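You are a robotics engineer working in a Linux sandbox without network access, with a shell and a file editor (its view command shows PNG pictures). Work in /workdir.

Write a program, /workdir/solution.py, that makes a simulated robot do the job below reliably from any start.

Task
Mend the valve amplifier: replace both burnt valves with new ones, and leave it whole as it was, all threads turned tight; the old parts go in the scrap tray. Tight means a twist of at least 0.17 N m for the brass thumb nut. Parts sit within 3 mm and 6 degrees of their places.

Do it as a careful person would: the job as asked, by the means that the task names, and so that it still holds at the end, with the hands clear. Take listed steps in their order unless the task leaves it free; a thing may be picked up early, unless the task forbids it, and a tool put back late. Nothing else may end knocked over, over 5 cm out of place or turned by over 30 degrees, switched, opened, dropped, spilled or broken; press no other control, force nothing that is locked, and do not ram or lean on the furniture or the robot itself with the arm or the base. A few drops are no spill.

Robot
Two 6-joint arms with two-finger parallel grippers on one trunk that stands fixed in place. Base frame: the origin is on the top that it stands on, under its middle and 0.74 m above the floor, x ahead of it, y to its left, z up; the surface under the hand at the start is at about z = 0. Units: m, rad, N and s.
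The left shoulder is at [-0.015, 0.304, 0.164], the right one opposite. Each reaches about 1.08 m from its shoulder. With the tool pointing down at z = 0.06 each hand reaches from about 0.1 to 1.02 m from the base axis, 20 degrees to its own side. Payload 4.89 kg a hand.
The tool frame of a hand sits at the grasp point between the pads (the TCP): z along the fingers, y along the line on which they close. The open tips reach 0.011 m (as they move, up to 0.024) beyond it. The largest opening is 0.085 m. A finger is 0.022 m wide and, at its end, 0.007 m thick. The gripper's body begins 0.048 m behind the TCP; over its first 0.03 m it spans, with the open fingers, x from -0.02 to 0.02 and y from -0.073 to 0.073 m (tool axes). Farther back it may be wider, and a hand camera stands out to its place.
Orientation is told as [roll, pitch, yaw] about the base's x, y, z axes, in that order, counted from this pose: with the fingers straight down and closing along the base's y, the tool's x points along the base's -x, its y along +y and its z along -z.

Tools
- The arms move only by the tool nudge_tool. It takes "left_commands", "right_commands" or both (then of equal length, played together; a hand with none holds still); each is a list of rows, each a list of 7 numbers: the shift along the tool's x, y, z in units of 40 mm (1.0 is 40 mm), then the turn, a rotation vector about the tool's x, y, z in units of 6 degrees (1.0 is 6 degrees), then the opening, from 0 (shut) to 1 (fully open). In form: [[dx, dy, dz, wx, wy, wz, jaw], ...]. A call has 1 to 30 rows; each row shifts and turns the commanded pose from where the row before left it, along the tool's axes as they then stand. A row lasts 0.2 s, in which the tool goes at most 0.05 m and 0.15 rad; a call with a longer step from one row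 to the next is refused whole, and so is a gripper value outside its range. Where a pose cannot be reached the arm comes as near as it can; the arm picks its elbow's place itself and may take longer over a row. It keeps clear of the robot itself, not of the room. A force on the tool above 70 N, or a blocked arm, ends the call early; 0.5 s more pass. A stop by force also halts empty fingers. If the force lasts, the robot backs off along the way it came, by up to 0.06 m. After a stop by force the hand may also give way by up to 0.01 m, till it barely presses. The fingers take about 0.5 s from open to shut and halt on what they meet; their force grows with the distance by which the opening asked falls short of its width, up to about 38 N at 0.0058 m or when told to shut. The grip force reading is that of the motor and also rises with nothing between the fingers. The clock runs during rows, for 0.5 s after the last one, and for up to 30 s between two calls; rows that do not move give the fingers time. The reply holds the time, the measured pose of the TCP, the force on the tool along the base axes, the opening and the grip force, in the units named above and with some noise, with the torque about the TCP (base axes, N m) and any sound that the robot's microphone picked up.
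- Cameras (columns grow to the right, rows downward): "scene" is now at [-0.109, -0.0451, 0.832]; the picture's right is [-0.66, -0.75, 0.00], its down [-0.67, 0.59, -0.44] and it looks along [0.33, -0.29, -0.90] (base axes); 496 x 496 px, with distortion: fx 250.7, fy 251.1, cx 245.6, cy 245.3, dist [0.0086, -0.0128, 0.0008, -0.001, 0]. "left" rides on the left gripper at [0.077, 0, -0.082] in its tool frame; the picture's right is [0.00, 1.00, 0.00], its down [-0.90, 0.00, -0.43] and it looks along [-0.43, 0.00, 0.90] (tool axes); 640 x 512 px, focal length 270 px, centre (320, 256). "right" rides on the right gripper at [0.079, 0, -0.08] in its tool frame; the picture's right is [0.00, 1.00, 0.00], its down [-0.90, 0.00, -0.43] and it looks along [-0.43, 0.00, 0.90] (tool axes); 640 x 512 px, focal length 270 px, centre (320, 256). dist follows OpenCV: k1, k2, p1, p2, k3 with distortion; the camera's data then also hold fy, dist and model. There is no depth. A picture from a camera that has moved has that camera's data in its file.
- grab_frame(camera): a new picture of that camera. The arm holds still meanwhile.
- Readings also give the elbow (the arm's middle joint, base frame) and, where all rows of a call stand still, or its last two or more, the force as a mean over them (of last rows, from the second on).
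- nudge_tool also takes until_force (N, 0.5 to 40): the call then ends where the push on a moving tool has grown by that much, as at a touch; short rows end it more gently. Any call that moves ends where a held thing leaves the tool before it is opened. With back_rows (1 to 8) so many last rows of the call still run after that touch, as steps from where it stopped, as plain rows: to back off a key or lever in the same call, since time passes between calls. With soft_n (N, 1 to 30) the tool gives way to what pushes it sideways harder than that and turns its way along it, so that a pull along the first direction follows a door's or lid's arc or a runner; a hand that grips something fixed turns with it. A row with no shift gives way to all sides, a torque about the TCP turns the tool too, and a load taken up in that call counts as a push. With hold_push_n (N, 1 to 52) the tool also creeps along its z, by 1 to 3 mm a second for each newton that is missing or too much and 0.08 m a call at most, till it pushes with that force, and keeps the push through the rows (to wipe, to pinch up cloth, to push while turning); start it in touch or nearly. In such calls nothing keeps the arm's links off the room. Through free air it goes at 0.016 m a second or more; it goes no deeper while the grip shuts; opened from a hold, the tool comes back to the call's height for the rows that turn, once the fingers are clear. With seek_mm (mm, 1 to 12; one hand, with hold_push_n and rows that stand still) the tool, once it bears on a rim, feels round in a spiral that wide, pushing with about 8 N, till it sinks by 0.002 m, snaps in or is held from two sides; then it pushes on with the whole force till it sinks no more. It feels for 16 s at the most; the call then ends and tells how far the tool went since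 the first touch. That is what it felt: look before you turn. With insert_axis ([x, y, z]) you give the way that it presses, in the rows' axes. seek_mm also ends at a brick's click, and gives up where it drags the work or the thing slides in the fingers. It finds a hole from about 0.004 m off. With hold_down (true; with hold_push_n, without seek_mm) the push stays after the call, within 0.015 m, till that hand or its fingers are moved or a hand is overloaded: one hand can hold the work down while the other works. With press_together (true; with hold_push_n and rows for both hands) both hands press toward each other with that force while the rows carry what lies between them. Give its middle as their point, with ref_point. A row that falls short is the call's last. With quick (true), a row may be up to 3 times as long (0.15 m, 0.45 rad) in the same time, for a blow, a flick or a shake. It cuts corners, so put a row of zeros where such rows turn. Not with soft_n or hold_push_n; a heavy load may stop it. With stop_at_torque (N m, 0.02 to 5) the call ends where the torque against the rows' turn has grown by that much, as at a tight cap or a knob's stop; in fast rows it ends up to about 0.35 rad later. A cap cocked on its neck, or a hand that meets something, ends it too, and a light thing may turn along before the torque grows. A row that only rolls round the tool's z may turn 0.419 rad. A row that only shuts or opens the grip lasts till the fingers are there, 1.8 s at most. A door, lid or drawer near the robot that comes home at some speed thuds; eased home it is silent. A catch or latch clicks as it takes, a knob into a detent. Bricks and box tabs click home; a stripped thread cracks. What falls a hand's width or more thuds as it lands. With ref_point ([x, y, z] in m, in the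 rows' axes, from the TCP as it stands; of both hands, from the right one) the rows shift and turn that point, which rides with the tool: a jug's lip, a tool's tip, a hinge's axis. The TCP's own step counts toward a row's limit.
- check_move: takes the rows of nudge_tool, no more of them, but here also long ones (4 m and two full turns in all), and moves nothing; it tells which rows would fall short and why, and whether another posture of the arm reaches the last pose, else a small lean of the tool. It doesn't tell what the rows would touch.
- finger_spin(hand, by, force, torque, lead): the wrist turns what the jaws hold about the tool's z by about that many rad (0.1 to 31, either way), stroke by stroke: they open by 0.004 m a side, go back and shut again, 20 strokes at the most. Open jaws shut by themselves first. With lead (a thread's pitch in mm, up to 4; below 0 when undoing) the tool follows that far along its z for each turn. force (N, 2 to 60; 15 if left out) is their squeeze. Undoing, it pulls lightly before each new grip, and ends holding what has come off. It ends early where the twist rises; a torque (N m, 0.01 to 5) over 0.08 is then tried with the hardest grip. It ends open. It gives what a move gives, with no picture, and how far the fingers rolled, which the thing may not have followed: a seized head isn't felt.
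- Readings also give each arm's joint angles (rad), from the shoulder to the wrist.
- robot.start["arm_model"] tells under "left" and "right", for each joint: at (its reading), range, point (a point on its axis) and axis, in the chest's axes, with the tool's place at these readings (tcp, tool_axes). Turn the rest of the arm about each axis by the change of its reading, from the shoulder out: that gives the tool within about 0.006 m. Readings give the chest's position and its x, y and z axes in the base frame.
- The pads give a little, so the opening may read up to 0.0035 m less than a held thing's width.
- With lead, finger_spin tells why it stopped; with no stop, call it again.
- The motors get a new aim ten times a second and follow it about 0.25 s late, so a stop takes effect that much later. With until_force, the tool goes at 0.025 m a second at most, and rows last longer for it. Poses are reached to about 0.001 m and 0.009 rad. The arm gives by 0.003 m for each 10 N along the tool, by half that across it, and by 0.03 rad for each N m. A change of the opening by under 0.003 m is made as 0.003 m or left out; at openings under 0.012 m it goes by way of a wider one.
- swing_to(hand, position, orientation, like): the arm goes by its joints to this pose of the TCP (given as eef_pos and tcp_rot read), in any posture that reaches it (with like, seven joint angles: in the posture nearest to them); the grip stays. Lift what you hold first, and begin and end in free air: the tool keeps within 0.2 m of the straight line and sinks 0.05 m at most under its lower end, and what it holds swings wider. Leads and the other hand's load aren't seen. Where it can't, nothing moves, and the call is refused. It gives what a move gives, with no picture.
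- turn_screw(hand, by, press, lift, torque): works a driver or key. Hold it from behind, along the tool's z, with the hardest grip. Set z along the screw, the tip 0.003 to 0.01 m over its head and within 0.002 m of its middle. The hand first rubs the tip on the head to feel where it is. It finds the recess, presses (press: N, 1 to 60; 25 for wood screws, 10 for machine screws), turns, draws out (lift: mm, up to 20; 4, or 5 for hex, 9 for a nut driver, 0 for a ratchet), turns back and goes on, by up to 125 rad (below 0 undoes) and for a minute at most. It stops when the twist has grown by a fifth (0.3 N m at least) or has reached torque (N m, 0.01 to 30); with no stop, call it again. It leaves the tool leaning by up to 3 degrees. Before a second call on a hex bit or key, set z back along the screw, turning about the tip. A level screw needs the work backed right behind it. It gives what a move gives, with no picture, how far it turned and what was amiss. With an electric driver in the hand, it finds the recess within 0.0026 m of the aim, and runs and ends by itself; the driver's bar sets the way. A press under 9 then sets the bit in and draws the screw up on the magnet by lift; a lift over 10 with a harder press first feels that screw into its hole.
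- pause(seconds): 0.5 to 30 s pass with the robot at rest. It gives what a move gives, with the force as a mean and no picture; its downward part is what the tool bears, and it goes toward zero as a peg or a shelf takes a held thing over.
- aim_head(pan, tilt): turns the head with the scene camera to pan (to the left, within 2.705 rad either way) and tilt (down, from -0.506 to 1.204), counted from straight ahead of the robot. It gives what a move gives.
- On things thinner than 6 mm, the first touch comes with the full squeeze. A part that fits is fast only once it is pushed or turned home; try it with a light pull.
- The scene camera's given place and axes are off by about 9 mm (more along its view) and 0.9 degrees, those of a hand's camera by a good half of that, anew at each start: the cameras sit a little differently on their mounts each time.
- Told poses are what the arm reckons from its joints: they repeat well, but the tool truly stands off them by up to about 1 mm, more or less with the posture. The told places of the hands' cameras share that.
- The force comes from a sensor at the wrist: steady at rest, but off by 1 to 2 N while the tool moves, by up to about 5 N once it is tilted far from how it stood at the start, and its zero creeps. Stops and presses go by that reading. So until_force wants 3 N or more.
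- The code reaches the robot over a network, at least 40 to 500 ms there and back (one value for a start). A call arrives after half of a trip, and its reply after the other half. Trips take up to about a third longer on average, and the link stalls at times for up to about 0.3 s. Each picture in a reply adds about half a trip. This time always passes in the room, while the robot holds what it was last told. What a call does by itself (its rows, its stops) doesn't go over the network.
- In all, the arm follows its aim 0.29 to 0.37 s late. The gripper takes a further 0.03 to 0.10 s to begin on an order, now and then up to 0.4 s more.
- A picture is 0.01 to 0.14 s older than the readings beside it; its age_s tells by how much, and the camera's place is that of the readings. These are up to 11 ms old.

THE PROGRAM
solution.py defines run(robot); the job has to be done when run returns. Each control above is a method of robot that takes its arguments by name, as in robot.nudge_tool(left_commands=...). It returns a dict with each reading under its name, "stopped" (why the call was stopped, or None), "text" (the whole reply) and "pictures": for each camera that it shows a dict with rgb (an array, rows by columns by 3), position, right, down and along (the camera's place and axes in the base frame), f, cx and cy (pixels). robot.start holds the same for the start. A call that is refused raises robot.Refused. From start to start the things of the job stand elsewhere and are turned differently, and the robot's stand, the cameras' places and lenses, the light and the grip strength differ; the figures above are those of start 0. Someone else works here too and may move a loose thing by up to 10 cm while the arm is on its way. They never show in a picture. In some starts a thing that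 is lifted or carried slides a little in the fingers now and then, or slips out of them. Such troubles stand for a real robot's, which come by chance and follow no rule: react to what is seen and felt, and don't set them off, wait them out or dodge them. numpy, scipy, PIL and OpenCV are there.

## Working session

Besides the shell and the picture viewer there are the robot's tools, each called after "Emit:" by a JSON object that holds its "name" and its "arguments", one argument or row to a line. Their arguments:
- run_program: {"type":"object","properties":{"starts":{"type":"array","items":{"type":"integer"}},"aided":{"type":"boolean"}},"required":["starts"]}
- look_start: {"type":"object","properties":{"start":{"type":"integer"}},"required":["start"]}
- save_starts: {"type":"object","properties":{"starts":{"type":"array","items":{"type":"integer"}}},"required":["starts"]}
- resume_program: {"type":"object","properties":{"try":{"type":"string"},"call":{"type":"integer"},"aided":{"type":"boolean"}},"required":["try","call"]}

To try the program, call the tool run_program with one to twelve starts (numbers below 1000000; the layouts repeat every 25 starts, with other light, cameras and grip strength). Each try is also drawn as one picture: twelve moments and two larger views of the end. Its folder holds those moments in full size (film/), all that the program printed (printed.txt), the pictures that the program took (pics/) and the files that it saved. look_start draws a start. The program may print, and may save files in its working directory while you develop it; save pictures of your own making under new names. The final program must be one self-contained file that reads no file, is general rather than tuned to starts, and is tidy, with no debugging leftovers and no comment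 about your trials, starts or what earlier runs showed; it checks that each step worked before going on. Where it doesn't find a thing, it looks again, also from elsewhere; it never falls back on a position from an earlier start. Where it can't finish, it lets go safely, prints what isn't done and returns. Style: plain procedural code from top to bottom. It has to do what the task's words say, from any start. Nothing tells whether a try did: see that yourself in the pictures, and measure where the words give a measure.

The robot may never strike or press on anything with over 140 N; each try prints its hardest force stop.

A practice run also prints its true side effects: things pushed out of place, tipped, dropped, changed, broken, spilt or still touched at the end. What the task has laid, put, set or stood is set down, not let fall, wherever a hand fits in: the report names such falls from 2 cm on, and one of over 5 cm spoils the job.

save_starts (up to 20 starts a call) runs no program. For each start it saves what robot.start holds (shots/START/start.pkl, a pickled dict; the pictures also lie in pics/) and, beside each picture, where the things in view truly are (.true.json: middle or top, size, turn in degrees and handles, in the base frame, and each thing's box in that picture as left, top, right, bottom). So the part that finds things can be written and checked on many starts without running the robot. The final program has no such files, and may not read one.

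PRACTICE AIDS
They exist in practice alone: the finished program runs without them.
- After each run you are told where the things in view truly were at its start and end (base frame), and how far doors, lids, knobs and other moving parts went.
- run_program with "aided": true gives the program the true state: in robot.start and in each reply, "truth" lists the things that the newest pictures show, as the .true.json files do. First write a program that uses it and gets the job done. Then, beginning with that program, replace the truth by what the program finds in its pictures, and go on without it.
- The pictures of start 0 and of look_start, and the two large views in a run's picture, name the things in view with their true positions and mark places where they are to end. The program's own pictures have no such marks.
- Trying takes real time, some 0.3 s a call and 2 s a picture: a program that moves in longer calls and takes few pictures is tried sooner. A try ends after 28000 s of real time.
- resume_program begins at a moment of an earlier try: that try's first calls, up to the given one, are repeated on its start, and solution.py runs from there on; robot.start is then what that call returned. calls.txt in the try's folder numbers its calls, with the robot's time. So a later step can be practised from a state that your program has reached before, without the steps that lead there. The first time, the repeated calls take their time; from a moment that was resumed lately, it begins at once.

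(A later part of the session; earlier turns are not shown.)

View /workdir/runs/063_start214/film.png

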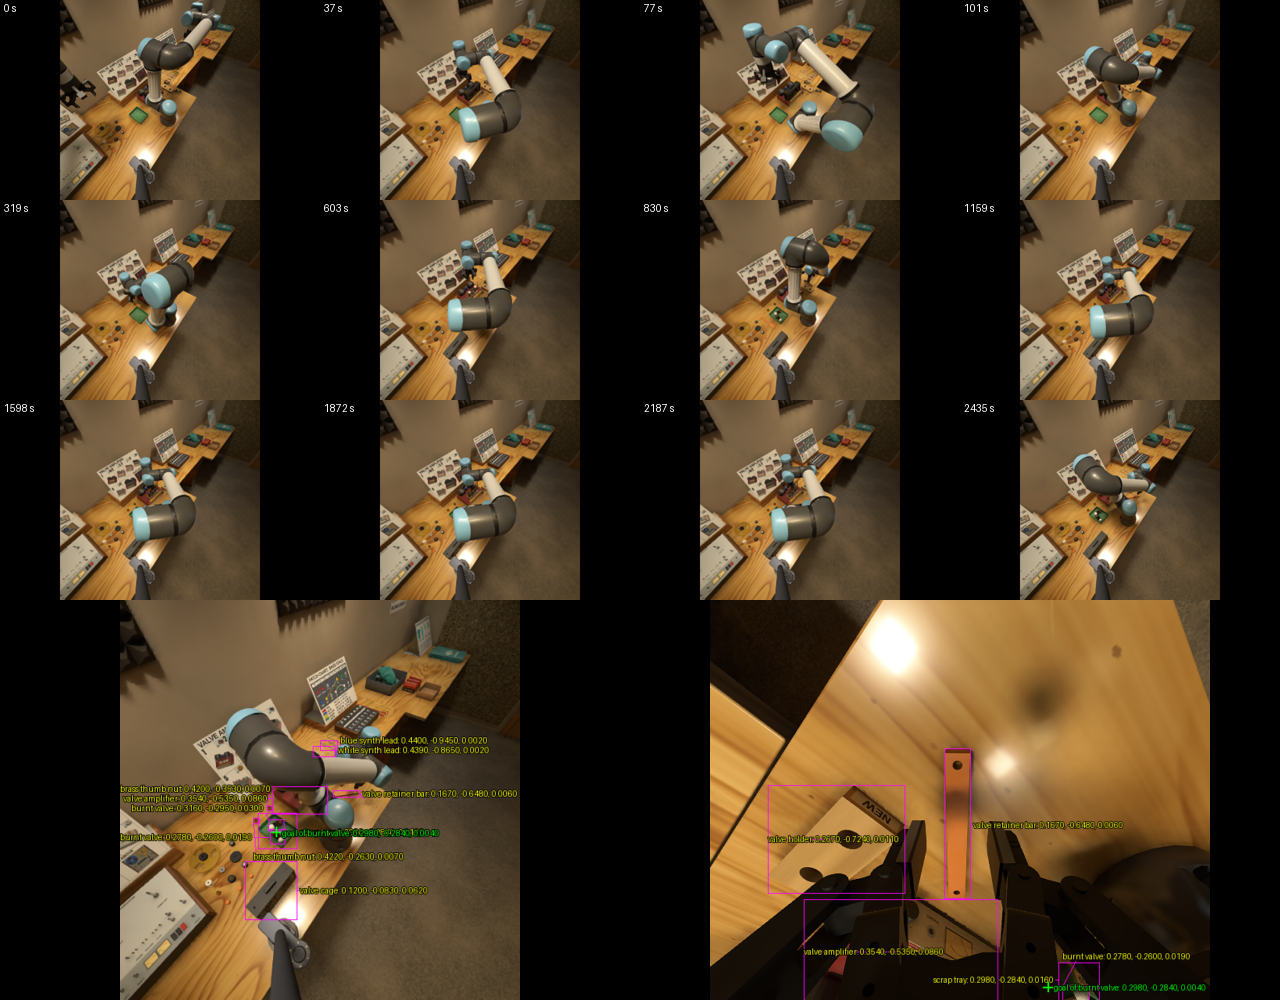

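View /workdir/runs/063_start220/film.png

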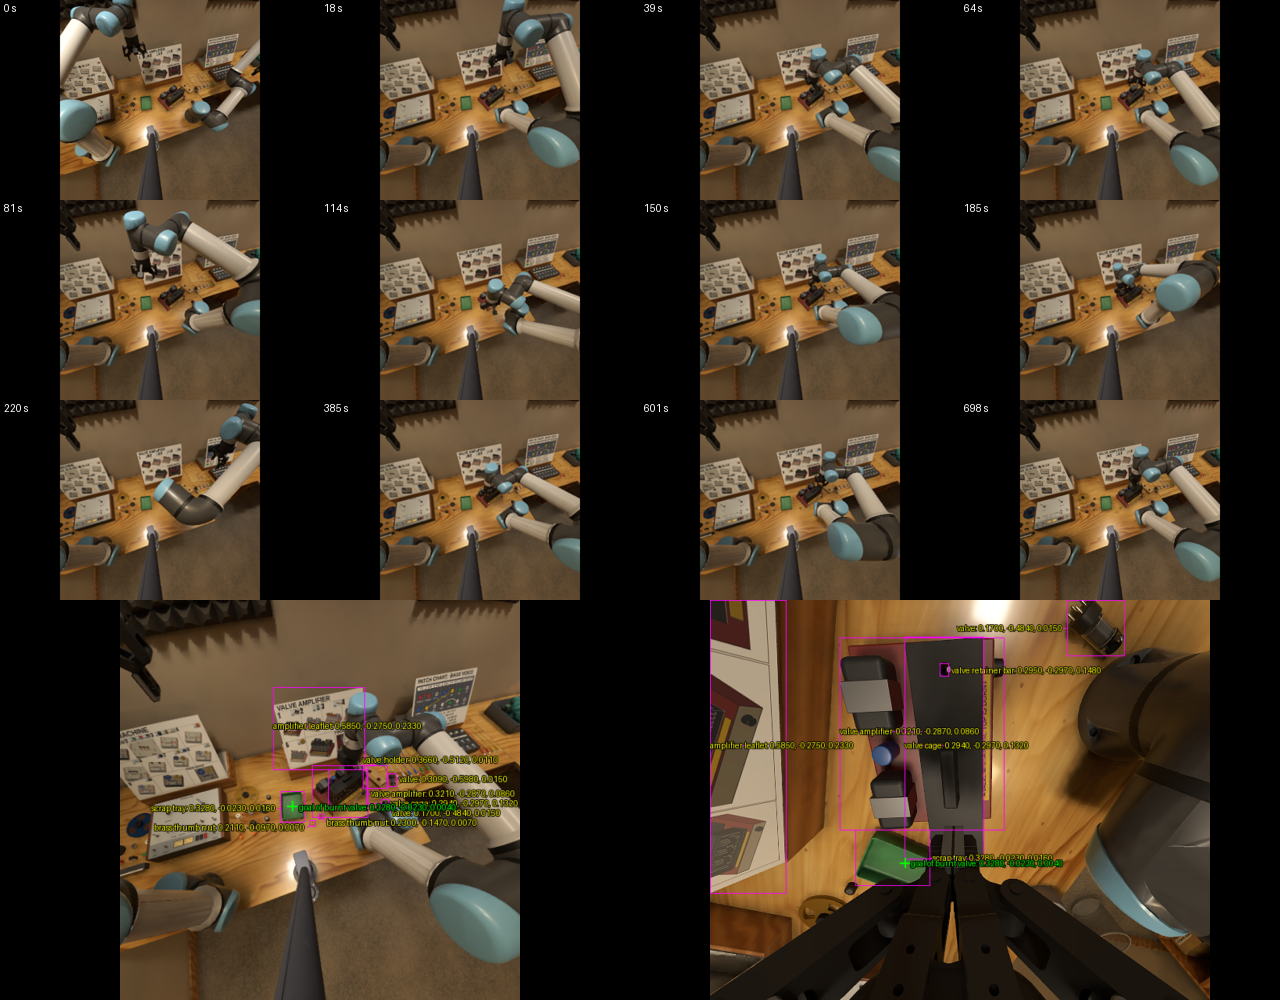

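```bash
cd /workdir && ls runs/063_start214 runs/063_start220 && cat src/h_job.py
```

```text
runs/063_start214:
calls.txt
film
film.png
pics
printed.txt
solution.py

runs/063_start220:
calls.txt
film
film.png
pics
printed.txt
solution.py
# ---------------------------------------------------------------- the steps of the job

def room_in_dragging(place, grip):
    """The room that the arm has in holding the amplifier when that stands at this frame."""
    before = place_of("amplifier")
    put("amplifier", place)
    room = room_at(place @ grip, 0.08, ("amplifier",))
    put("amplifier", before)
    return room


def transformer_grips(goal):
    """The grips by which the amplifier can be slid to a frame; first those that pull it and need least torque."""
    place = place_of("amplifier")
    step = inverse(place) @ goal
    along, across, _ = apply(step, (0, 0.035, 0)) - (0, 0.035, 0)
    torque = 0.012 * yaw_of(step) + 0.054 * along
    sides = sorted((0.065, -0.065), key=lambda x: abs(torque - x * across) - 0.7 * x * along)
    shares = (0, 0.5, 1 + 0.004 / max(apart(place, goal)[0], 0.02))
    for x, lean, turn in product(sides, (0, 0.2, -0.2, 0.4, -0.4, -0.6), (-np.pi / 2, np.pi / 2)):
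        grip = from_above(x, 0.089, 0.098, turn, lean)
        if all(room_in_dragging(between(place, goal, share), grip) > 0.002 for share in shares):
            yield grip


def hover_at_transformer(goal):
    """Bring the open hand over a transformer; returns the grip, or None where it cannot get there."""
    for grip in transformer_grips(goal):
        if travel(backed(place_of("amplifier") @ grip, HOVER), 0.08):
            return grip
    return None


def pull_amplifier(goal):
    """Take the amplifier by a transformer and slide it toward a frame; False where the hand cannot get at it."""
    grip, _ = approach("amplifier", lambda: hover_at_transformer(goal))
    if grip is None:
        return False
    before = place_of("amplifier")
    if reach_in(before @ grip) and set_jaws(0) > 0.06:
        slide(between(before, goal, 1 + ARM_GIVE / max(apart(before @ grip, goal @ grip)[0], 0.008)) @ grip, 0.004)
        after = measured() @ inverse(grip)
        put("amplifier", flat(*after[:2, 3], 0, yaw_of(after)))
    set_jaws(0.085)
    slide(backed(STATE["tool"], HOVER), 0.012)
    if not locate("amplifier", look()):
        find("amplifier")
    STATE["way home"] = inverse(place_of("amplifier")) @ before @ STATE["way home"]
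    note_vacated(before, AMPLIFIER["boxes"])
    return True


def drag_amplifier(goals):
    """Slide the amplifier to the first of these frames that the hand can take it to. Returns whether it was moved."""
    goal = next((goal for goal in some_of(goals) if next(transformer_grips(goal), None) is not None), None)
    pulls = 0
    while goal is not None and pulls < 3 and np.any(np.greater(apart(place_of("amplifier"), goal), (0.005, 0.05))):
        if not pull_amplifier(goal):
            break
        pulls += 1
    return pulls > 0


def amplifier_places(around, xs, ys, turns):
    """The frames around a given one to which the amplifier can slide over free bench, and the room at each."""
    place = place_of("amplifier")
    rim = rectangle(-0.12, 0.12, -0.055, 0.12, 0.02, LIGHTER, 0.012)[:, :3]
    goals = np.array([flat(x, y) @ rolled(around, turn) for x, y, turn in product(xs, ys, turns)])
    own, start = ("amplifier", *MOUNTED), apply(place, rim)
    ends = rim @ goals[:, :3, :3].transpose(0, 2, 1) + goals[:, None, :3, 3]
    room = np.minimum(room_distance(ends, own), room_distance((start + ends) / 2, own))
    free = np.all(room >= np.minimum(room_distance(start, own), 0.006) - 0.001, axis=1)
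    return goals[free], np.minimum(room[free].min(1), 0.014)


def effort(place, goals):
    """How far it is from a frame to each of these, turning included."""
    return np.array([np.dot(apart(place, goal), (1, 0.15)) for goal in goals])


def swept_by(tool, gap):
    """The low balls (x, y, z, radius) of arm and hand at a frame, and of the shoulder on its way there."""
    joints = np.array([joints_for(pose) for pose in (tool, backed(tool, HOVER))])
    turning = [[heading, *joints[1, 1:]] for heading in np.arange(joints[:, 0].min(), 0.8, 0.08)]
    tools, arm, radii, link = arm_balls(np.vstack([joints, *turning]))
    hand = hand_balls(gap)
    balls = [np.c_[arm[i, link >= 1], radii[link >= 1]] for i in (0, 1)]
    balls += [np.c_[apply(tools[0], hand[:, :3]), hand[:, 3]]]
    balls = np.vstack(balls + [np.c_[centres[link == 1], radii[link == 1]] for centres in arm[2:]])
    return balls[balls[:, 2] - balls[:, 3] < 0.19]


def ways_to(name, amplifier):
    """What the arm sweeps in a few ways of taking a thing; for one not found yet, in looking beside the amplifier."""
    if name not in THINGS:
        return [swept_by(from_above(0.26, min(amplifier[1, 3] - 0.27, -0.55), 0.25), 0.085)]
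    grips = islice(some_of(usable_grips(name)), 0, 12, 2)
    return [swept_by(place_of(name) @ grip["tool"], grip["gap"]) for grip in grips]


def nut_room(place):
    """The room that the fingers have for turning the nuts, with the amplifier at this frame."""
    return min(np.linalg.norm((place @ SEATS[nut])[:2, 3] - FOOT) for nut in NUTS) - SPIN_RADIUS


def make_room(names):
    """Slide the amplifier by the least that lets the arm get at its nuts and these things.

    The arm's shoulder swings out low, and may meet the amplifier. Returns whether that was moved.
    """
    place, boxes = place_of("amplifier"), model_of("amplifier")["boxes"]
    for name in ("amplifier", *MOUNTED):
        del THINGS[name]
    needs = [ways_to(name, place) for name in names]
    put("amplifier", place)
    if not any(needs) and nut_room(place) > -0.002:
        return False
    xs, ys = np.arange(-0.04, 0.1, 0.005), np.arange(-0.08, 0.14, 0.005)
    goals, leeway = amplifier_places(place, xs, ys, (-0.24, -0.12, 0, 0.12, 0.24))
    room = np.minimum(np.array([nut_room(goal) for goal in goals]) + 0.005, 0.015)
    for ways in filter(None, needs):
        ways = [balls[box_distance(balls[:, :3], place, boxes) - balls[:, 3] < 0.12] for balls in ways]
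        spans = [box_distance((balls[:, :3] - goals[:, None, :3, 3]) @ goals[:, :3, :3], np.eye(4), boxes) - balls[:, 3]
                 for balls in ways]
        room = np.minimum(room, np.max([span.min(1, initial=1) for span in spans], axis=0))
    return drag_amplifier(goals[np.argsort(0.15 * effort(place, goals) - 0.4 * leeway - room)])


def can_take(name):
    if name not in THINGS:
        return False
    start, place = joints_for(STATE["tool"]), place_of(name)
    return any(room_in_taking(name, grip) > 0.001
               and find_path(start, joints_for(backed(place @ grip["tool"], HOVER)), grip["gap"])
               for grip in islice(some_of(usable_grips(name)), 0, 8, 3))


def fetch(name, height):
    """Take a part from the bench in a handy way. Where it lies awkwardly, lay it elsewhere first."""
    for _ in range(3):
        take(name, height)
        if STATE["handy"]:
            return
        set_aside(name, height)
    raise Trouble(f"the {name} cannot be taken in a handy way")


def stand_cage_up():
    """Take the tipped cage by its handle, and set it on an edge of its foot so steeply that it rights itself."""
    fetch("tipped cage", 0.13)
    hold("cage", STATE["held"]["grip"] @ CAGE_WHEN_TIPPED)
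    STATE["handy"] = False
    on_edge = frame((0, 0.027, 0), (-0.28, 0, 0)) @ frame((0, -0.027, 0))
    set_down("cage", [handy_tools("cage")], on_edge)
    STATE["fallen"] = "cage"
    recover()


def find_tray():
    for side in (1, -1):
        survey(side)
        if "tray" in THINGS:
            return
    raise Trouble("the scrap tray is not to be found")


def clear_way_to_spares():
    """Look for the new valves, and make room for the arm to get at them."""
    find_spares(survey(-1))
    for _ in range(2):
        if (nut_room(place_of("amplifier")) < -0.002 or not all(map(can_take, SPARES))) and make_room(SPARES):
            find_spares(survey(-1))


def find_missing_spares():
    """With the cage off, the arm gets to where it could not look before."""
    for side in (-1, 1):
        if not all(name in THINGS for name in SPARES):
            find_spares(survey(side))
    if not all(name in THINGS for name in SPARES):
        raise Trouble("a new valve is not to be found")


def keep_room_for(name):
    """Keep a place on the bench free for a big part."""
    for spot in free_spots(name)[:1]:
        THINGS["room for the " + name] = (spot, [kind_of(name)["boxes"][0] * [1, 1, 0] + [[0, 0, 0], [0, 0, 0.012]]])


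def spin(**how):
    STATE["reply"] = STATE["robot"].finger_spin(hand="right", **how)
    STATE["tool"], STATE["gap"] = measured(), NUT["width"] + 0.016
    return STATE["reply"]["stopped"] or ""


def unscrew(name):
    """Turn a nut off its stud and lift it."""
    close_in(name)
    for _ in range(6):
        stopped = spin(by=-31.0, lead=-1.0)
        if stopped:
            break
    if "come off" not in stopped:
        set_jaws(STATE["gap"])
        rise(HOVER)
        raise Trouble(f"the {name} did not come off ({stopped})")
    STATE["gap"] = 0
    hold(name, inverse(from_above(0, 0, NUT["grip"])))
    STATE["handy"] = True
    rise(0.03, 0.006)
    check_hold()


def undo_nut(name):
    if is_seated(name):
        unscrew(name)
    set_aside(name, 0.04)


def turn_over(name):
    """Turn the held nut over on the bench: take it at a slant, stand it on its rim and tip it on."""
    slanted = from_above(0, 0, 0.0065, 0, 0.7) @ frame((-0.004, 0, -0.022))
    tool = set_down(name, [[slanted]]) @ slanted
    if not travel(backed(tool, HOVER)) or not reach_in(tool):
        raise Trouble(f"the hand cannot get at the {name}")
    set_jaws(0)
    hold(name, inverse(slanted))
    STATE["handy"] = False
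    rise(0.05, 0.008)
    pushes = [from_above(-0.026, 0, 0.043, turn) for turn in (0, np.pi)]
    spot = set_down(name, [pushes], frame((-0.0065, 0, 0.0125), (0, np.pi / 2, 0)))
    STATE["fallen"] = name
    for tool in spot @ pushes:
        if travel(backed(tool, HOVER), 0) and reach_in(tool):
            slide(shifted(tool, 0.03 * spot[:3, 0]), 0.003, until_force=5)
            break
    rise(HOVER)


def tighten_nut(name):
    """Set a nut on its stud and turn it down till it is tight. One that turns without end is upside down."""
    if is_seated(name):
        close_in(name)
    else:
        fetch(name, 0.05)
        turns = [rolled(SEATS[name], turn) for turn in np.arange(12) * np.pi / 6]
        seat_on(min(turns, key=lambda seat: wrist_turn(tool_for(place_of("amplifier") @ seat))), 0.04, 0.012, 0.0087)
        STATE["held"], STATE["turned"], MOUNTED[name] = None, 0.0, SEATS[name]
        put(name, place_of("amplifier") @ SEATS[name])
    for _ in range(6):
        stopped = spin(by=31.0, lead=1.0, torque=0.25)
        STATE["turned"] += abs(STATE["reply"].get("fingers rolled", 0))
        if stopped:
            break
        x, y, z = place_of(name)[:3, 3] + UP * 0.001 * max(THREAD_TURNS - STATE["turned"] / (2 * np.pi), 0)
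        set_jaws(STATE["gap"])
        settle(from_above(x, y, z + NUT["grip"], yaw_of(STATE["tool"] @ DOWN)))
    set_jaws(STATE["gap"])
    rise(HOVER, 0.012)
    if not stopped:
        unscrew(name)
        turn_over(name)
    if "rose to the torque" not in stopped:
        raise Trouble(f"the {name} did not get tight ({stopped or 'it was upside down'})")
    if STATE["turned"] < 0.7 * 2 * np.pi * THREAD_TURNS:
        unscrew(name)
        raise Trouble(f"the {name} went tight too early")


def refit(name, clear, first):
    """Put the bar or the cage back over the studs."""
    fetch(name, clear if name in MOUNTED else 0.05)
    seat_on(SEATS[name], clear, first, 0.003)
    mount(name, SEATS[name])


def burnt_valves():
    """The two valves in the amplifier that have white tops."""
    names = [f"valve {i}" for i in range(len(SOCKETS))]
    for view in views_of(apply(place_of("amplifier"), (0, 0, 0.14)), 0.12):
        tops = [apply(place_of(name), circle(0, 0, 0.079, 0.006, LIGHTER, 16)[:, :3]) for name in names]
        if locate("amplifier", view) and in_sight(view, np.array(tops), []).all():
            light = [np.percentile(sample(view["rgb"], project(view, top))[:, 2], 25) for top in tops]
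            order = np.argsort(light)
            if light[order[1]] > 1.6 * light[order[0]]:
                return [names[i] for i in sorted(order[1:])]
    raise Trouble("the burnt valves cannot be told from the good one")


def scrap_places():
    """Frames in the tray for a valve, lying or nearly so, best first: to one side, and away from the other one."""
    places = []
    taken = [apply(other, np.linspace(0.01 * UP, 0.07 * UP, 5)) for other in STATE["scrapped"].values()]
    taken = np.vstack(taken or [np.zeros(3)])
    for x, y, yaw in product(np.linspace(-0.024, 0.024, 5), np.linspace(-0.04, 0.04, 7), np.arange(24) * np.pi / 12):
        spot = flat(x, y, TRAY_FLOOR, yaw)
        spare = np.min([0.051, 0.071] - np.abs(apply(spot, corners(box(-0.041, 0.041, -0.012, 0.012, 0, 0)))[:, :2]))
        axis = apply(spot, np.linspace((-0.03, 0, 0), (0.03, 0, 0), 5))
        away = np.linalg.norm(axis[:, None, :2] - taken[:, :2], axis=2).min()
        for tilt in (0,) if is_crosswise() else (0.35, 0.55, 0.75):
            pose = spot @ frame((-0.027, 0, 0), (0, -tilt, 0)) @ frame((0.027, 0, 0)) @ VALVE["rest"]
            if spare > 0.002:
                places.append((min(spare, 0.006) + min(away, 0.04) - 0.015 * tilt, pose))
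    return [pose for _, pose in sorted(places, key=lambda item: -item[0])]


def bring_to_tray():
    """Carry the held valve over a free place in the tray; returns that place in the tray's frame."""
    places = (pose for pose in scrap_places() if room_at(tool_for(place_of("tray") @ pose), 0.045) > 0.003)
    for pose in islice(places, 12):
        if carry(shifted(place_of("tray") @ pose, 0.05 * UP)):
            return pose
    raise Trouble("the hand cannot get at the tray")


def scrap(name):
    """Pull a burnt valve and lay it in the tray."""
    if holding() or not is_in_tray(place_of(name)):
        take(name, 0.125 if name in MOUNTED else 0.06)
        if not is_crosswise():
            hold(name, inverse(from_above(0, 0, VALVE["grip"])))
        pose, _ = approach("tray", bring_to_tray)
        place = place_of("tray") @ pose
        slide(tool_for(shifted(place, 0.045 * UP)))
        if lower(place, 0.004) > 0.035:
            rise(HOVER)
            raise Trouble("the valve does not go down into the tray")
        release(place)
        if not locate("tray", look()):
            find("tray")
        if not is_in_tray(place):
            STATE["fallen"] = name
            raise Trouble("the tray was not under the valve any more")
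    STATE["scrapped"][name] = inverse(place_of("tray")) @ THINGS.pop(name)[0]


def place_left_arm(joints, gap):
    """Swing the left arm to a posture, with the right hand up over its own side of the bench, out of the way."""
    if np.abs(np.delete(STATE["reply"]["left_joint angles"], 2) - joints).max() < 0.03:
        return
    if "amplifier" in THINGS and not any(travel(from_above(x, y, 0.36)) for x, y in STANDS):
        raise Trouble("the right hand cannot make way")
    swing_left(joints, gap)


def fold_left_arm():
    """Stand the left arm upright over its own foot, where it is out of the way."""
    place_left_arm([0.6, 0.0, 0.45, 0.45, np.pi / 2, STATE["reply"]["left_joint angles"][6]], 0.085)


def bring_left_arm():
    mirror = np.diag([1, -1, 1, 1])
    place_left_arm(joints_for(mirror @ backed(rolled(MEETING, np.pi / 2), 0.08) @ mirror), 0.05)
    check_hold()


def hand_over(name):
    """Give the valve to the left hand, which takes it by its base."""
    meeting, turns = (rolled(MEETING, np.pi / 2), (-2.2, -2.5, -1.9)) if is_crosswise() else (MEETING, (0, 0.3, -0.3))
    if not is_crosswise():
        hold(name, inverse(from_above(0, 0, VALVE["grip"])))
    slide_left(backed(meeting, 0.08), 0.05)
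    place = next(filter(carry, [rolled(meeting @ IN_LEFT_HAND, turn) for turn in turns]), None)
    if place is None:
        raise Trouble("the hands cannot meet")
    measure_held(look())
    settle(tool_for(place))
    check_hold()
    slide_left(meeting, 0.05)
    play_left([meeting] * 2, 0)
    if abs(STATE["reply"]["left_finger_gap"] - 0.031) > 0.004:
        play_left([meeting] * 2, 0.05)
        slide_left(backed(meeting, 0.08), 0.05)
        raise Trouble("the left hand did not close on the valve")
    STATE["left holds"] = name
    release(measured("left") @ IN_LEFT_HAND)
    slide(backed(STATE["tool"], 0.05))


def see_pins(name):
    """Have the left hand show the valve's pins; returns the valve's frame in that hand's."""
    slide_left(rolled(MEETING, 2.9), 0)
    put(name, measured("left") @ IN_LEFT_HAND)
    for back in (0.018, 0.035):
        if travel(rolled(place_of(name), np.pi) @ frame((-0.077, 0, -back))):
            place = measure_pins(place_of(name), look())
            if place is not None:
                return inverse(measured("left")) @ rolled(place, np.pi)
    raise Trouble("the valve's pins are not to be seen")


def take_back(name):
    """Have the left hand turn the valve upright, and take it by its top, knowing how its pins stand."""
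    in_left = see_pins(name)
    slide_left(MEETING, 0)
    put(name, measured("left") @ in_left)
    askew = wrapped(yaw_of(place_of(name)) - yaw_of(MEETING @ IN_LEFT_HAND))
    grip = from_above(0, 0, VALVE["grip"], -np.copysign(FLATS, askew))
    if not travel(backed(place_of(name) @ grip, 0.045), 0.045):
        raise Trouble("the hands cannot meet")
    measure(name, look(), place_of(name), freedom=(0.003, 0.003, 0.002, 0, 0, 0))
    if not reach_in(place_of(name) @ grip) or abs(set_jaws(0) - VALVE["width"]) > 0.004:
        set_jaws(0.045)
        rise(HOVER)
        raise Trouble("the jaws did not close on the valve's top")
    hold(name, inverse(grip))
    STATE["left holds"], STATE["pins known"] = None, True
    play_left([MEETING] * 2, 0.05)
    slide_left(backed(MEETING, 0.08), 0.05)
    check_hold()


def push_home(seat):
    """Push the held valve into a socket, trying it a little turned and shifted, till it snaps in."""
    for x, turn in product((0, 0.0015, -0.0015), (0, 0.06, -0.06, 0.12, -0.12, 0.19, -0.19)):
        line_up(shifted(seat, (0, 0.033, 0)), 0.09)
        place = place_of("amplifier") @ seat @ flat(x, 0, 0, turn)
        slide(tool_for(shifted(place, UP * 0.09)))
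        settle(tool_for(shifted(place, UP * 0.022)))
        check_hold()
        rise(-0.03, 0.0011, until_force=26)
        check_hold()
        if "snap" in (STATE["reply"].get("heard") or ""):
            return
        rise(0.075, 0.008)
    raise Trouble("the valve does not snap into its socket")


def plug_in(name, socket):
    """Put a new valve into an empty socket."""
    if STATE["left holds"] is None and not (holding() and STATE["pins known"]):
        if holding() is None:
            fold_left_arm()
        fetch(name, 0.125 if name in MOUNTED else 0.06)
        bring_left_arm()
        hand_over(name)
    if STATE["left holds"]:
        take_back(name)
    seat = min((rolled(SEATS[socket], turn) for turn in (0, np.pi)),
               key=lambda seat: wrist_turn(tool_for(place_of("amplifier") @ seat)))
    push_home(seat)
    mount(name, seat)


def note_fall(name, hand):
    x, y, z = measured(hand)[:3, 3]
    put(name, flat(x, y, np.clip(z - 0.1, 0, DECK)) @ kind_of(name)["rest"])
    STATE["fallen"] = name


def recover():
    """After a mishap: get the hand into free air, and find what has slipped out of a hand."""
    STATE["tool"] = measured()
    if holding() and has_slipped():
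        note_fall(holding(), "right")
        STATE["held"] = None
    if STATE["left holds"] and STATE["reply"]["left_finger_gap"] < 0.02:
        note_fall(STATE["left holds"], "left")
        STATE["left holds"] = None
    if STATE["tool"][2, 3] < 0.25:
        rise(0.05, 0.012)
    if STATE["fallen"]:
        find_fallen(STATE["fallen"])
        STATE["fallen"] = None


def attempt(step, *what):
    """Do a step, and after a mishap go on with it from where things are."""
    for count, margin in enumerate(MARGINS):
        STATE["margin"] = margin
        try:
            if count:
                recover()
            return step(*what)
        except (Trouble, STATE["robot"].Refused) as trouble:
            print(f"{step.__name__}: {trouble}")
    raise Trouble(f"{step.__name__} failed again and again")


def let_go():
    """Set down what the hands hold, on a free place or else on whatever is under it."""
    try:
        if STATE["left holds"]:
            take_back(STATE["left holds"])
        if holding() and is_valve(holding()):
            scrap(holding())
        elif holding():
            set_aside(holding(), 0.05)
    except (Trouble, STATE["robot"].Refused):
        if holding():
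            rise(0.03 - STATE["tool"][2, 3], 0.004, until_force=5)
            release(measured() @ STATE["held"]["grip"])


def get_ready():
    for hand in ("left", "right"):
        attempt(take_working_posture, hand)
    attempt(fold_left_arm)
    attempt(find_amplifier)
    attempt(find_tray)
    attempt(clear_way_to_spares)
    for name in ("cage", "bar"):
        keep_room_for(name)


def open_amplifier():
    for nut in NUTS:
        attempt(undo_nut, nut)
    attempt(set_aside, "cage", 0.13)
    attempt(set_aside, "bar", 0.05)


def swap_valves():
    attempt(find_missing_spares)
    burnt = attempt(burnt_valves)
    for valve in burnt:
        attempt(scrap, valve)
    for spare, socket in zip(SPARES, burnt):
        attempt(plug_in, spare, socket)
    attempt(fold_left_arm)


def close_amplifier():
    attempt(refit, "bar", 0.06, 0.029)
    attempt(refit, "cage", 0.13, 0.0165)
    for nut in NUTS:
        attempt(tighten_nut, nut)


def slide_amplifier_back():
    steps = np.arange(-0.035, 0.036, 0.005)
    for _ in range(2):
        home = place_of("amplifier") @ STATE["way home"]
        if np.any(np.greater(apart(place_of("amplifier"), home), (0.035, 0.35))):
            goals, leeway = amplifier_places(home, steps, steps, (-0.1, 0, 0.1))
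            attempt(drag_amplifier, goals[np.argsort(effort(home, goals) - leeway)][::4])
    if np.any(np.greater(apart(np.eye(4), STATE["way home"]), (0.045, 0.5))):
        raise Trouble("the amplifier does not go back to its place")


def draw_hand_back():
    rise(0.05)
    for tool in sorted([from_above(0.3, y, 0.4) for y in (-0.3, -0.2, -0.1)], key=lambda tool: -room_at(tool, 0.085)):
        if travel(tool):
            return


def run(robot):
    STATE.update({"robot": robot, "reply": robot.start, "gap": 0.085, "fix": np.eye(4),
                  "held": None, "left holds": None, "fallen": None, "turned": 0.0, "way home": np.eye(4),
                  "clutter": np.ones(GRID.shape[:2], np.float32), "vacated": False, "blocked": [], "scrapped": {},
                  "margin": MARGINS[0]})
    STATE.update({"tool": measured(), "first view": view_of(robot.start["pictures"]["right"], True)})
    THINGS.update(trunk=TRUNK, neck=NECK)
    put_leaflet(FAR_LIMIT)
    to_do = [get_ready, open_amplifier, swap_valves, close_amplifier, slide_amplifier_back, draw_hand_back]
    try:
        while to_do:
            to_do[0]()
            to_do.pop(0)
        print("The amplifier is mended.")
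    except (Trouble, robot.Refused) as trouble:
        print(f"Stopped: {trouble}. Not done:", ", ".join(part.__name__.replace("_", " ") for part in to_do))
        let_go()
```

```bash
cd /workdir && cat src/g_hand.py
```

```text
# ---------------------------------------------------------------- handling

def has_slipped():
    return reading("finger_gap") < kind_of(holding())["width"] - 0.006


def check_hold():
    if has_slipped():
        raise Trouble(f"the {holding()} has slipped out of the fingers")


def wrist_turn(tool):
    joints = joints_for(tool)
    return np.pi if joints is None else abs(joints[5])


def lying_grip(along, lean, side, turn, offset=0.0, skew=0.0):
    """A grip across a lying valve. A skew one turns the valve as the jaws close."""
    depth = (0.0123 - 0.011 * abs(np.sin(lean)) - 0.027 * abs(side)) / np.cos(lean)
    point = inverse(VALVE["rest"]) @ frame((along - 0.041, 0, 0.0148))
    hand = backed(frame(turn=(0, lean, 0)) @ from_above(0, 0, 0, turn), 0.0236 - depth)
    width = 0.032 if along < 0.045 else 0.0285
    return {"tool": point @ flat(0, offset, 0, skew) @ frame(turn=(side, 0, 0)) @ hand, "held": inverse(point @ hand),
            "gap": (width + 0.022 * abs(np.sin(skew))) / np.cos(skew) + 0.011,
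            "skew": skew, "handy": along > 0.05 and lean > -0.1 and not skew}


def standing_grip(name, turn, lean=0.0, along=0.0):
    """A grip from above. It is a handy one if it is upright and in the middle, and has room at the thing's seat."""
    kind = kind_of(name)
    tool = backed(from_above(along, 0, kind["grip"] - 0.0235 + 0.009 * abs(lean), turn, lean), 0.0235)
    handy = not lean and not along
    if handy and name in ("bar", "cage"):
        handy = room_at(place_of("amplifier") @ SEATS[name] @ tool, 0.045, [name, *MOUNTED]) > -0.001
    return {"tool": tool, "held": inverse(tool), "gap": kind["width"] + 0.016, "skew": 0, "handy": handy}


def handy_valve_grips(offsets=(0,), places=(0.058,)):
    return [lying_grip(along, lean, side, turn, offset) for offset, side, along, lean, turn in
            product(offsets, (0, 0.22, -0.22), places, (0.15, 0, 0.35, 0.55), (0, np.pi))]


def odd_valve_grips(skews):
    return [lying_grip(along, lean, side, turn, 0, skew) for skew, side, along, lean, turn in
            product(skews, (0, 0.22, -0.22), (0.042, 0.058, 0.022), (0, -0.3, 0.3, -0.55, 0.55, -0.8, 0.8), (0, np.pi))]


def lying_grips():
    return handy_valve_grips((0, 0.0035, -0.0035), (0.058, 0.052, 0.064)) + odd_valve_grips((0, 0.4, -0.4, 0.7, -0.7))


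def standing_grips(name):
    kind, seated = kind_of(name), is_seated(name)
    turns = np.arange(6) * np.pi / 6 if kind is NUT or is_valve(name) else [0]
    turns = (-FLATS, FLATS) if is_valve(name) and seated else turns
    tools = {turn + half: place_of(name) @ standing_grip(name, turn + half)["tool"]
             for turn in turns for half in (0, np.pi)}
    cost = {turn: wrist_turn(tool) - 500 * min(room_at(tool, 0.045, (name,)), 0.008) for turn, tool in tools.items()}
    turns = sorted(cost, key=cost.get)
    leans = (0,) if seated or is_valve(name) else (0, 0.3, -0.3, 0.55, -0.55, 0.75, -0.75)
    places = (0, 0.03, -0.03, 0.06, -0.06) if kind is BAR and not seated else (0,)
    grips = [standing_grip(name, turn, lean, along) for lean, along, turn in product(leans, places, turns)]
    return sorted(grips, key=lambda grip: not grip["handy"])


def tipped_grips():
    """Grips on the ends of the tipped cage's handle. A handy one is at a slant that lets the hand stand it up."""
    grips = []
    for lean, turn in product((0.7, 0.55, 0.4, 0.15, 0), (np.pi / 2, -np.pi / 2)):
        tips = frame((0, 0.064 if lean else 0.066, 0.02), (-lean, 0, 0)) @ from_above(0, 0, 0, turn)
        tool = backed(tips, tip_reach(0.05))
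        grips.append({"tool": tool, "held": inverse(tool), "gap": 0.068, "skew": 0, "handy": lean > 0.3})
    return grips


def grips_for(name):
    """The ways to take a thing, in the order of liking, each with the tool's frame in the thing's."""
    if name == "tipped cage":
        return tipped_grips()
    upright = place_of(name)[2, 2]
    return (lying_grips() if is_valve(name) and upright < 0.9 else []) + (standing_grips(name) if upright > 0.5 else [])


def handy_tools(name):
    """The tool's frames for taking the held part up again in a handy way; failing that, the one that it has now."""
    if is_valve(name):
        grips = handy_valve_grips()
    else:
        grips = tipped_grips() if name == "tipped cage" else [standing_grip(name, turn) for turn in (0, np.pi)]
    return [grip["tool"] for grip in grips if grip["handy"]] or [inverse(STATE["held"]["grip"])]


def was_blocked(tool):
    """Whether something has twice been in the way of the fingers at about this frame."""
    return sum(apart(tool, other)[0] < 0.018 and abs(tool[:3, 1] @ other[:3, 1]) > 0.95
               for other in STATE["blocked"]) > 1


def room_in_taking(name, grip):
    """The least room in coming to a thing and closing on it: the hand's, and the thing's if a skew grip turns it."""
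    tool = place_of(name) @ grip["tool"]
    room = room_at(tool, grip["gap"], (name,))
    if grip["skew"] and room > -0.002:
        room = min(room, room_at(tool, (grip["gap"] + 0.03) / 2, (name,)), room_at(tool, 0.033, (name,)),
                   gap_between(name, tool @ grip["held"], model_of(name)["others"]) + 0.008)
    return room


def usable_grips(name):
    """The grips that leave the hand room, then those that are tight."""
    tight = []
    for grip in grips_for(name):
        room = -1 if was_blocked(place_of(name) @ grip["tool"]) else room_in_taking(name, grip)
        if room > (0.003 if place_of(name)[2, 2] < 0.5 else 0.001):
            yield grip
        elif room > -0.002:
            tight.append((room, grip))
    yield from (grip for _, grip in sorted(tight, key=lambda item: -item[0]))


def some_of(options):
    """The first few options, then ever fewer of the later ones."""
    return (option for i, option in enumerate(islice(options, 130)) if i < 4 or i & (i - 1) == 0 or i % 24 == 12)


def hover_at(name):
    """Bring the open hand near a thing; returns the grip that it is set for."""
    for grip in some_of(usable_grips(name)):
        if travel(backed(place_of(name) @ grip["tool"], HOVER), grip["gap"]):
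            return grip
    raise Trouble(f"the hand cannot get at the {name}")


def close_in(name):
    """Put the open fingers round a thing, after a last look at where it is now. Returns the grip."""
    for _ in range(5):
        grip, view = approach("amplifier" if name in MOUNTED else name, lambda: hover_at(name))
        if "holder" in THINGS and box_distance(middle_of(name), *THINGS["holder"]) < 0.1:
            locate("holder", view)
        goal = place_of(name) @ grip["tool"]
        if room_in_taking(name, grip) > -0.002:
            if reach_in(goal):
                short = apply(inverse(measured()), goal[:3, 3])[2]
                return {**grip, "held": shifted(grip["held"], (0, 0, short))}
            slide(backed(goal, HOVER))
            STATE["blocked"].append(goal)
    STATE["blocked"] = STATE["blocked"][-1:]
    raise Trouble(f"the fingers did not get round the {name}")


def ways_to_free(name):
    """Short shifts of the fingers on a lying thing that bring it to where the jaws get round it; the best first.

    A valve rolls sideways, half as far as the fingers go.
    """
    place, rest, others = place_of(name), kind_of(name)["rest"], model_of(name)["others"]
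    ground, least = place @ inverse(rest), min(gap_between(name, place, others), 0) - 0.002
    steps = np.arange(-0.06, 0.061, 0.015)
    grips = odd_valve_grips((0,))[::3] if is_valve(name) else tipped_grips()
    sideways, gear = (steps[::2] / 4, 2) if is_valve(name) else (steps, 1)
    ways = []
    for along, across in product(steps, sideways):
        way = [ground @ flat(along * share, across * share) @ rest for share in (0.33, 0.67, 1)]
        under = apply(way[-1], 0.04 * UP) - 0.025 * UP
        borne = name not in MOUNTED or box_distance(under, *THINGS["amplifier"]) < -0.006
        if borne and np.hypot(along, across) > 0.001 and all(gap_between(name, step, others) > least for step in way):
            room = max(room_at(way[-1] @ grip["tool"], grip["gap"], (name,)) for grip in grips)
            ways.append((min(room, 0.008) - 0.04 * abs(along) - 0.05 * gear * abs(across), room, along, across))
    return [ground[:3, :3] @ (along, gear * across, 0)
            for _, room, along, across in sorted(ways, reverse=True) if room > 0.001]


def draw_free(name):
    """Press the finger tips on a lying valve or cage that the jaws cannot get round, and draw it into the open."""
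    ground = place_of(name) @ inverse(kind_of(name)["rest"])
    top, gap, press = (0.027, 0.012, 0.0) if is_valve(name) else (0.054, 0.06, 0.003)
    ways = product(ways_to_free(name)[:4], (0, 0.4, -0.4), (0, 0.25, -0.25), (0.004, 0.016, -0.018), range(4))
    for shift, lean, side, along, turn in ways:
        tips = ground @ frame((along, 0, top), (side, lean, 0)) @ from_above(0, 0, 0, turn * np.pi / 2)
        tool = backed(tips, tip_reach(gap))
        if all(room_at(shifted(tool, share * shift), gap, (name,)) > 0.001 for share in (0, 0.5, 1)):
            if travel(backed(tool, HOVER), gap):
                slide(backed(tool, 0.012))
                slide(backed(tool, -0.008), 0.001, until_force=3)
                rise(-press)
                lag = 4 * press * shift / np.linalg.norm(shift)
                slide(shifted(STATE["tool"], shift + lag), 0.003, until_force=12 if is_valve(name) else 22)
                slide(backed(STATE["tool"], HOVER))
                return find_fallen(name)


def take(name, height):
    """Grip a thing and lift it by this height, unless the hand has it already."""
    if name == "cage" and "tipped cage" in (*THINGS, holding()):
        stand_cage_up()
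    if holding() == name:
        return
    if name not in MOUNTED and not can_take(name):
        make_room([name])
    try:
        grip = close_in(name)
    except Trouble:
        if name == "tipped cage" or is_valve(name) and place_of(name)[2, 2] < 0.3:
            draw_free(name)
        raise
    width = set_jaws(0)
    if abs(width - kind_of(name)["width"] - 0.001) > 0.0055:
        set_jaws(grip["gap"])
        slide(backed(STATE["tool"], HOVER))
        STATE["fallen"] = None if is_seated(name) else name
        raise Trouble(f"the jaws did not close on the {name}")
    if is_valve(name) and grip["handy"] and abs(grip["held"][2, 2]) < 0.95 and width > VALVE["width"] + 0.0012:
        grip = {"held": grip["held"] @ END_FOR_END, "handy": False}      # too wide for the glass: this is the base
    if name not in MOUNTED:
        note_vacated(*THINGS[name])
    hold(name, grip["held"])
    STATE["handy"], STATE["pins known"], STATE["blocked"] = grip["handy"], False, []
    rise(0.02, 0.003)
    check_hold()
    rise(height - 0.02, 0.012)
    check_hold()


def tool_for(place):
    """The tool frame that brings the held thing to this frame."""
    return place @ inverse(STATE["held"]["grip"])


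def carry(place):
    """Take the held thing to a frame through free air; False where there is no way."""
    done = travel(tool_for(place))
    check_hold()
    return done


def height_over(place):
    return measured()[2, 3] - tool_for(place)[2, 3]


def lower(place, first=0.0):
    """Bring the held thing straight down on a frame, slowly from the height of its first touch on.

    Returns how far above that frame it has come to rest.
    """
    if height_over(place) < first + 0.008 or not rise(first + 0.006 - height_over(place), 0.005, until_force=6):
        rise(-0.012 - height_over(place), 0.001, until_force=4)
    check_hold()
    return height_over(place)


def release(place):
    """Let go of the held thing, which stays at this frame, and draw the hand back."""
    name, STATE["held"] = holding(), None
    put(name, place)
    set_jaws(reading("finger_gap") + 0.017)
    slide(backed(STATE["tool"], HOVER), 0.012)


def free_spots(name):
    """Frames on the bare bench where a part is out of the way of the work, best first."""
    kind = kind_of(name)
    extent = apply(kind["rest"], np.vstack([corners(bounds) for bounds in kind["boxes"]]))
    low, high = extent.min(0), extent.max(0)
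    tall = high[2] > 0.05
    room, slack = STATE["unsure"].copy(), np.full(GRID.shape[:2], 0.1)
    for other, (place, boxes) in THINGS.items():
        away = box_distance(GRID + 0.01 * UP, place, boxes)
        room = np.minimum(room, away)
        if other in SPARES or other == "tray" and tall:
            slack = np.minimum(slack, away)
    if tall:
        room = np.minimum(room, np.linalg.norm(GRID[..., :2] - FOOT, axis=2) - SHOULDER_SWEEP + 0.01)
    x, y = place_of("amplifier")[:2, 3]
    yaws = np.arange(24) * np.pi / 12
    spots = np.array(list(product(np.arange(0.06, 0.46, 0.01), y + np.arange(-0.4, 0.45, 0.01), yaws)))
    outline = [a + 1j * b for a in np.linspace(low[0], high[0], 12) for b in (low[1], 0, high[1])] + [0.02j, -0.02j]
    points = spots[:, :1] + 1j * spots[:, 1:2] + np.exp(1j * spots[:, 2:]) * outline
    cells = (np.dstack([points.real, points.imag]) - GRID[0, 0, :2]) / 0.004
    room, slack = [sample(np.float32(field), cells).min(1) for field in (room, slack)]
    worth = 2 * np.minimum(room, 0.03) + slack - 0.08 * np.hypot(spots[:, 0] - x, spots[:, 1] - y)
    order = [i for i in np.argsort(-worth) if room[i] > 0.006]
    return [flat(*spots[i, :2], 0, spots[i, 2]) @ kind["rest"] for i in order[::len(order) // 3000 + 1]]


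def set_down(name, needs, pose=np.eye(4)):
    """Set the held part on a free spot of the bench, in this pose; returns the spot.

    needs are lists of frames for the tool there; the hand has to have room at one frame out of each.
    """
    spots = (spot for spot in free_spots(name) if room_at(tool_for(spot @ pose), 0.045, load=load_balls()) > 0.005
             and all(any(room_at(spot @ tool, 0.045) > 0.007 for tool in tools) for tools in needs))
    spot = next((spot for spot in some_of(spots) if carry(shifted(spot @ pose, 0.04 * UP))), None)
    if spot is None:
        raise Trouble(f"there is no room to set the {name} down")
    measure_held(look())
    if not -0.01 < lower(spot @ pose) < 0.008:
        THINGS[f"something {len(THINGS)}"] = (spot, kind_of(name)["boxes"])
        rise(HOVER)
        raise Trouble(f"the bench is not bare where the {name} was to go")
    release(spot @ pose)
    return spot


def set_aside(name, height):
    """Take a part and set it down on the bench, where the hand can take it up again in a handy way."""
    take(name, height)
    THINGS.pop("room for the " + name.split()[-1], None)
    set_down(name, [handy_tools(name)])


def bring_over(seat, height):
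    if not carry(shifted(place_of("amplifier") @ seat, UP * height)):
        raise Trouble(f"the {holding()} cannot be brought to the amplifier")


def line_up(seat, height):
    """Bring the held thing to this height over a frame on the amplifier, and look at both."""
    measure_held(approach("amplifier", lambda: bring_over(seat, height))[1])
    check_hold()


def seat_on(seat, clear, first, deep):
    """Lower the held thing over its studs, from the height clear on, till it is less than deep above its seat.

    first is the height at which it meets the studs. Where it catches there, the hand feels for the way.
    """
    line_up(seat, clear)
    settle(tool_for(shifted(place_of("amplifier") @ seat, UP * clear)))
    for turn in (0, 0, 0.012, -0.012, 0.024, -0.024, 0):
        rise(first + 0.007 - height_over(place_of("amplifier") @ seat), 0.005, until_force=8)
        view = look()
        check_hold()
        measure("amplifier", view, place_of("amplifier"))
        measure_held(view)
        place = place_of("amplifier") @ rolled(seat, turn)
        settle(tool_for(shifted(place, UP * (first + 0.006))))
        if lower(place, first) < deep:
            return
        felt = play([STATE["tool"]] * 2, hold_push_n=8, seek_mm=4)
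        check_hold()
        if "sank" in (felt or "") and height_over(place) < deep + 0.002:
            return
        rise(0.003)
    rise(clear - first, 0.008)
    raise Trouble(f"the {holding()} does not go into its place")


def mount(name, seat):
    release(place_of("amplifier") @ seat)
    MOUNTED[name] = seat
```

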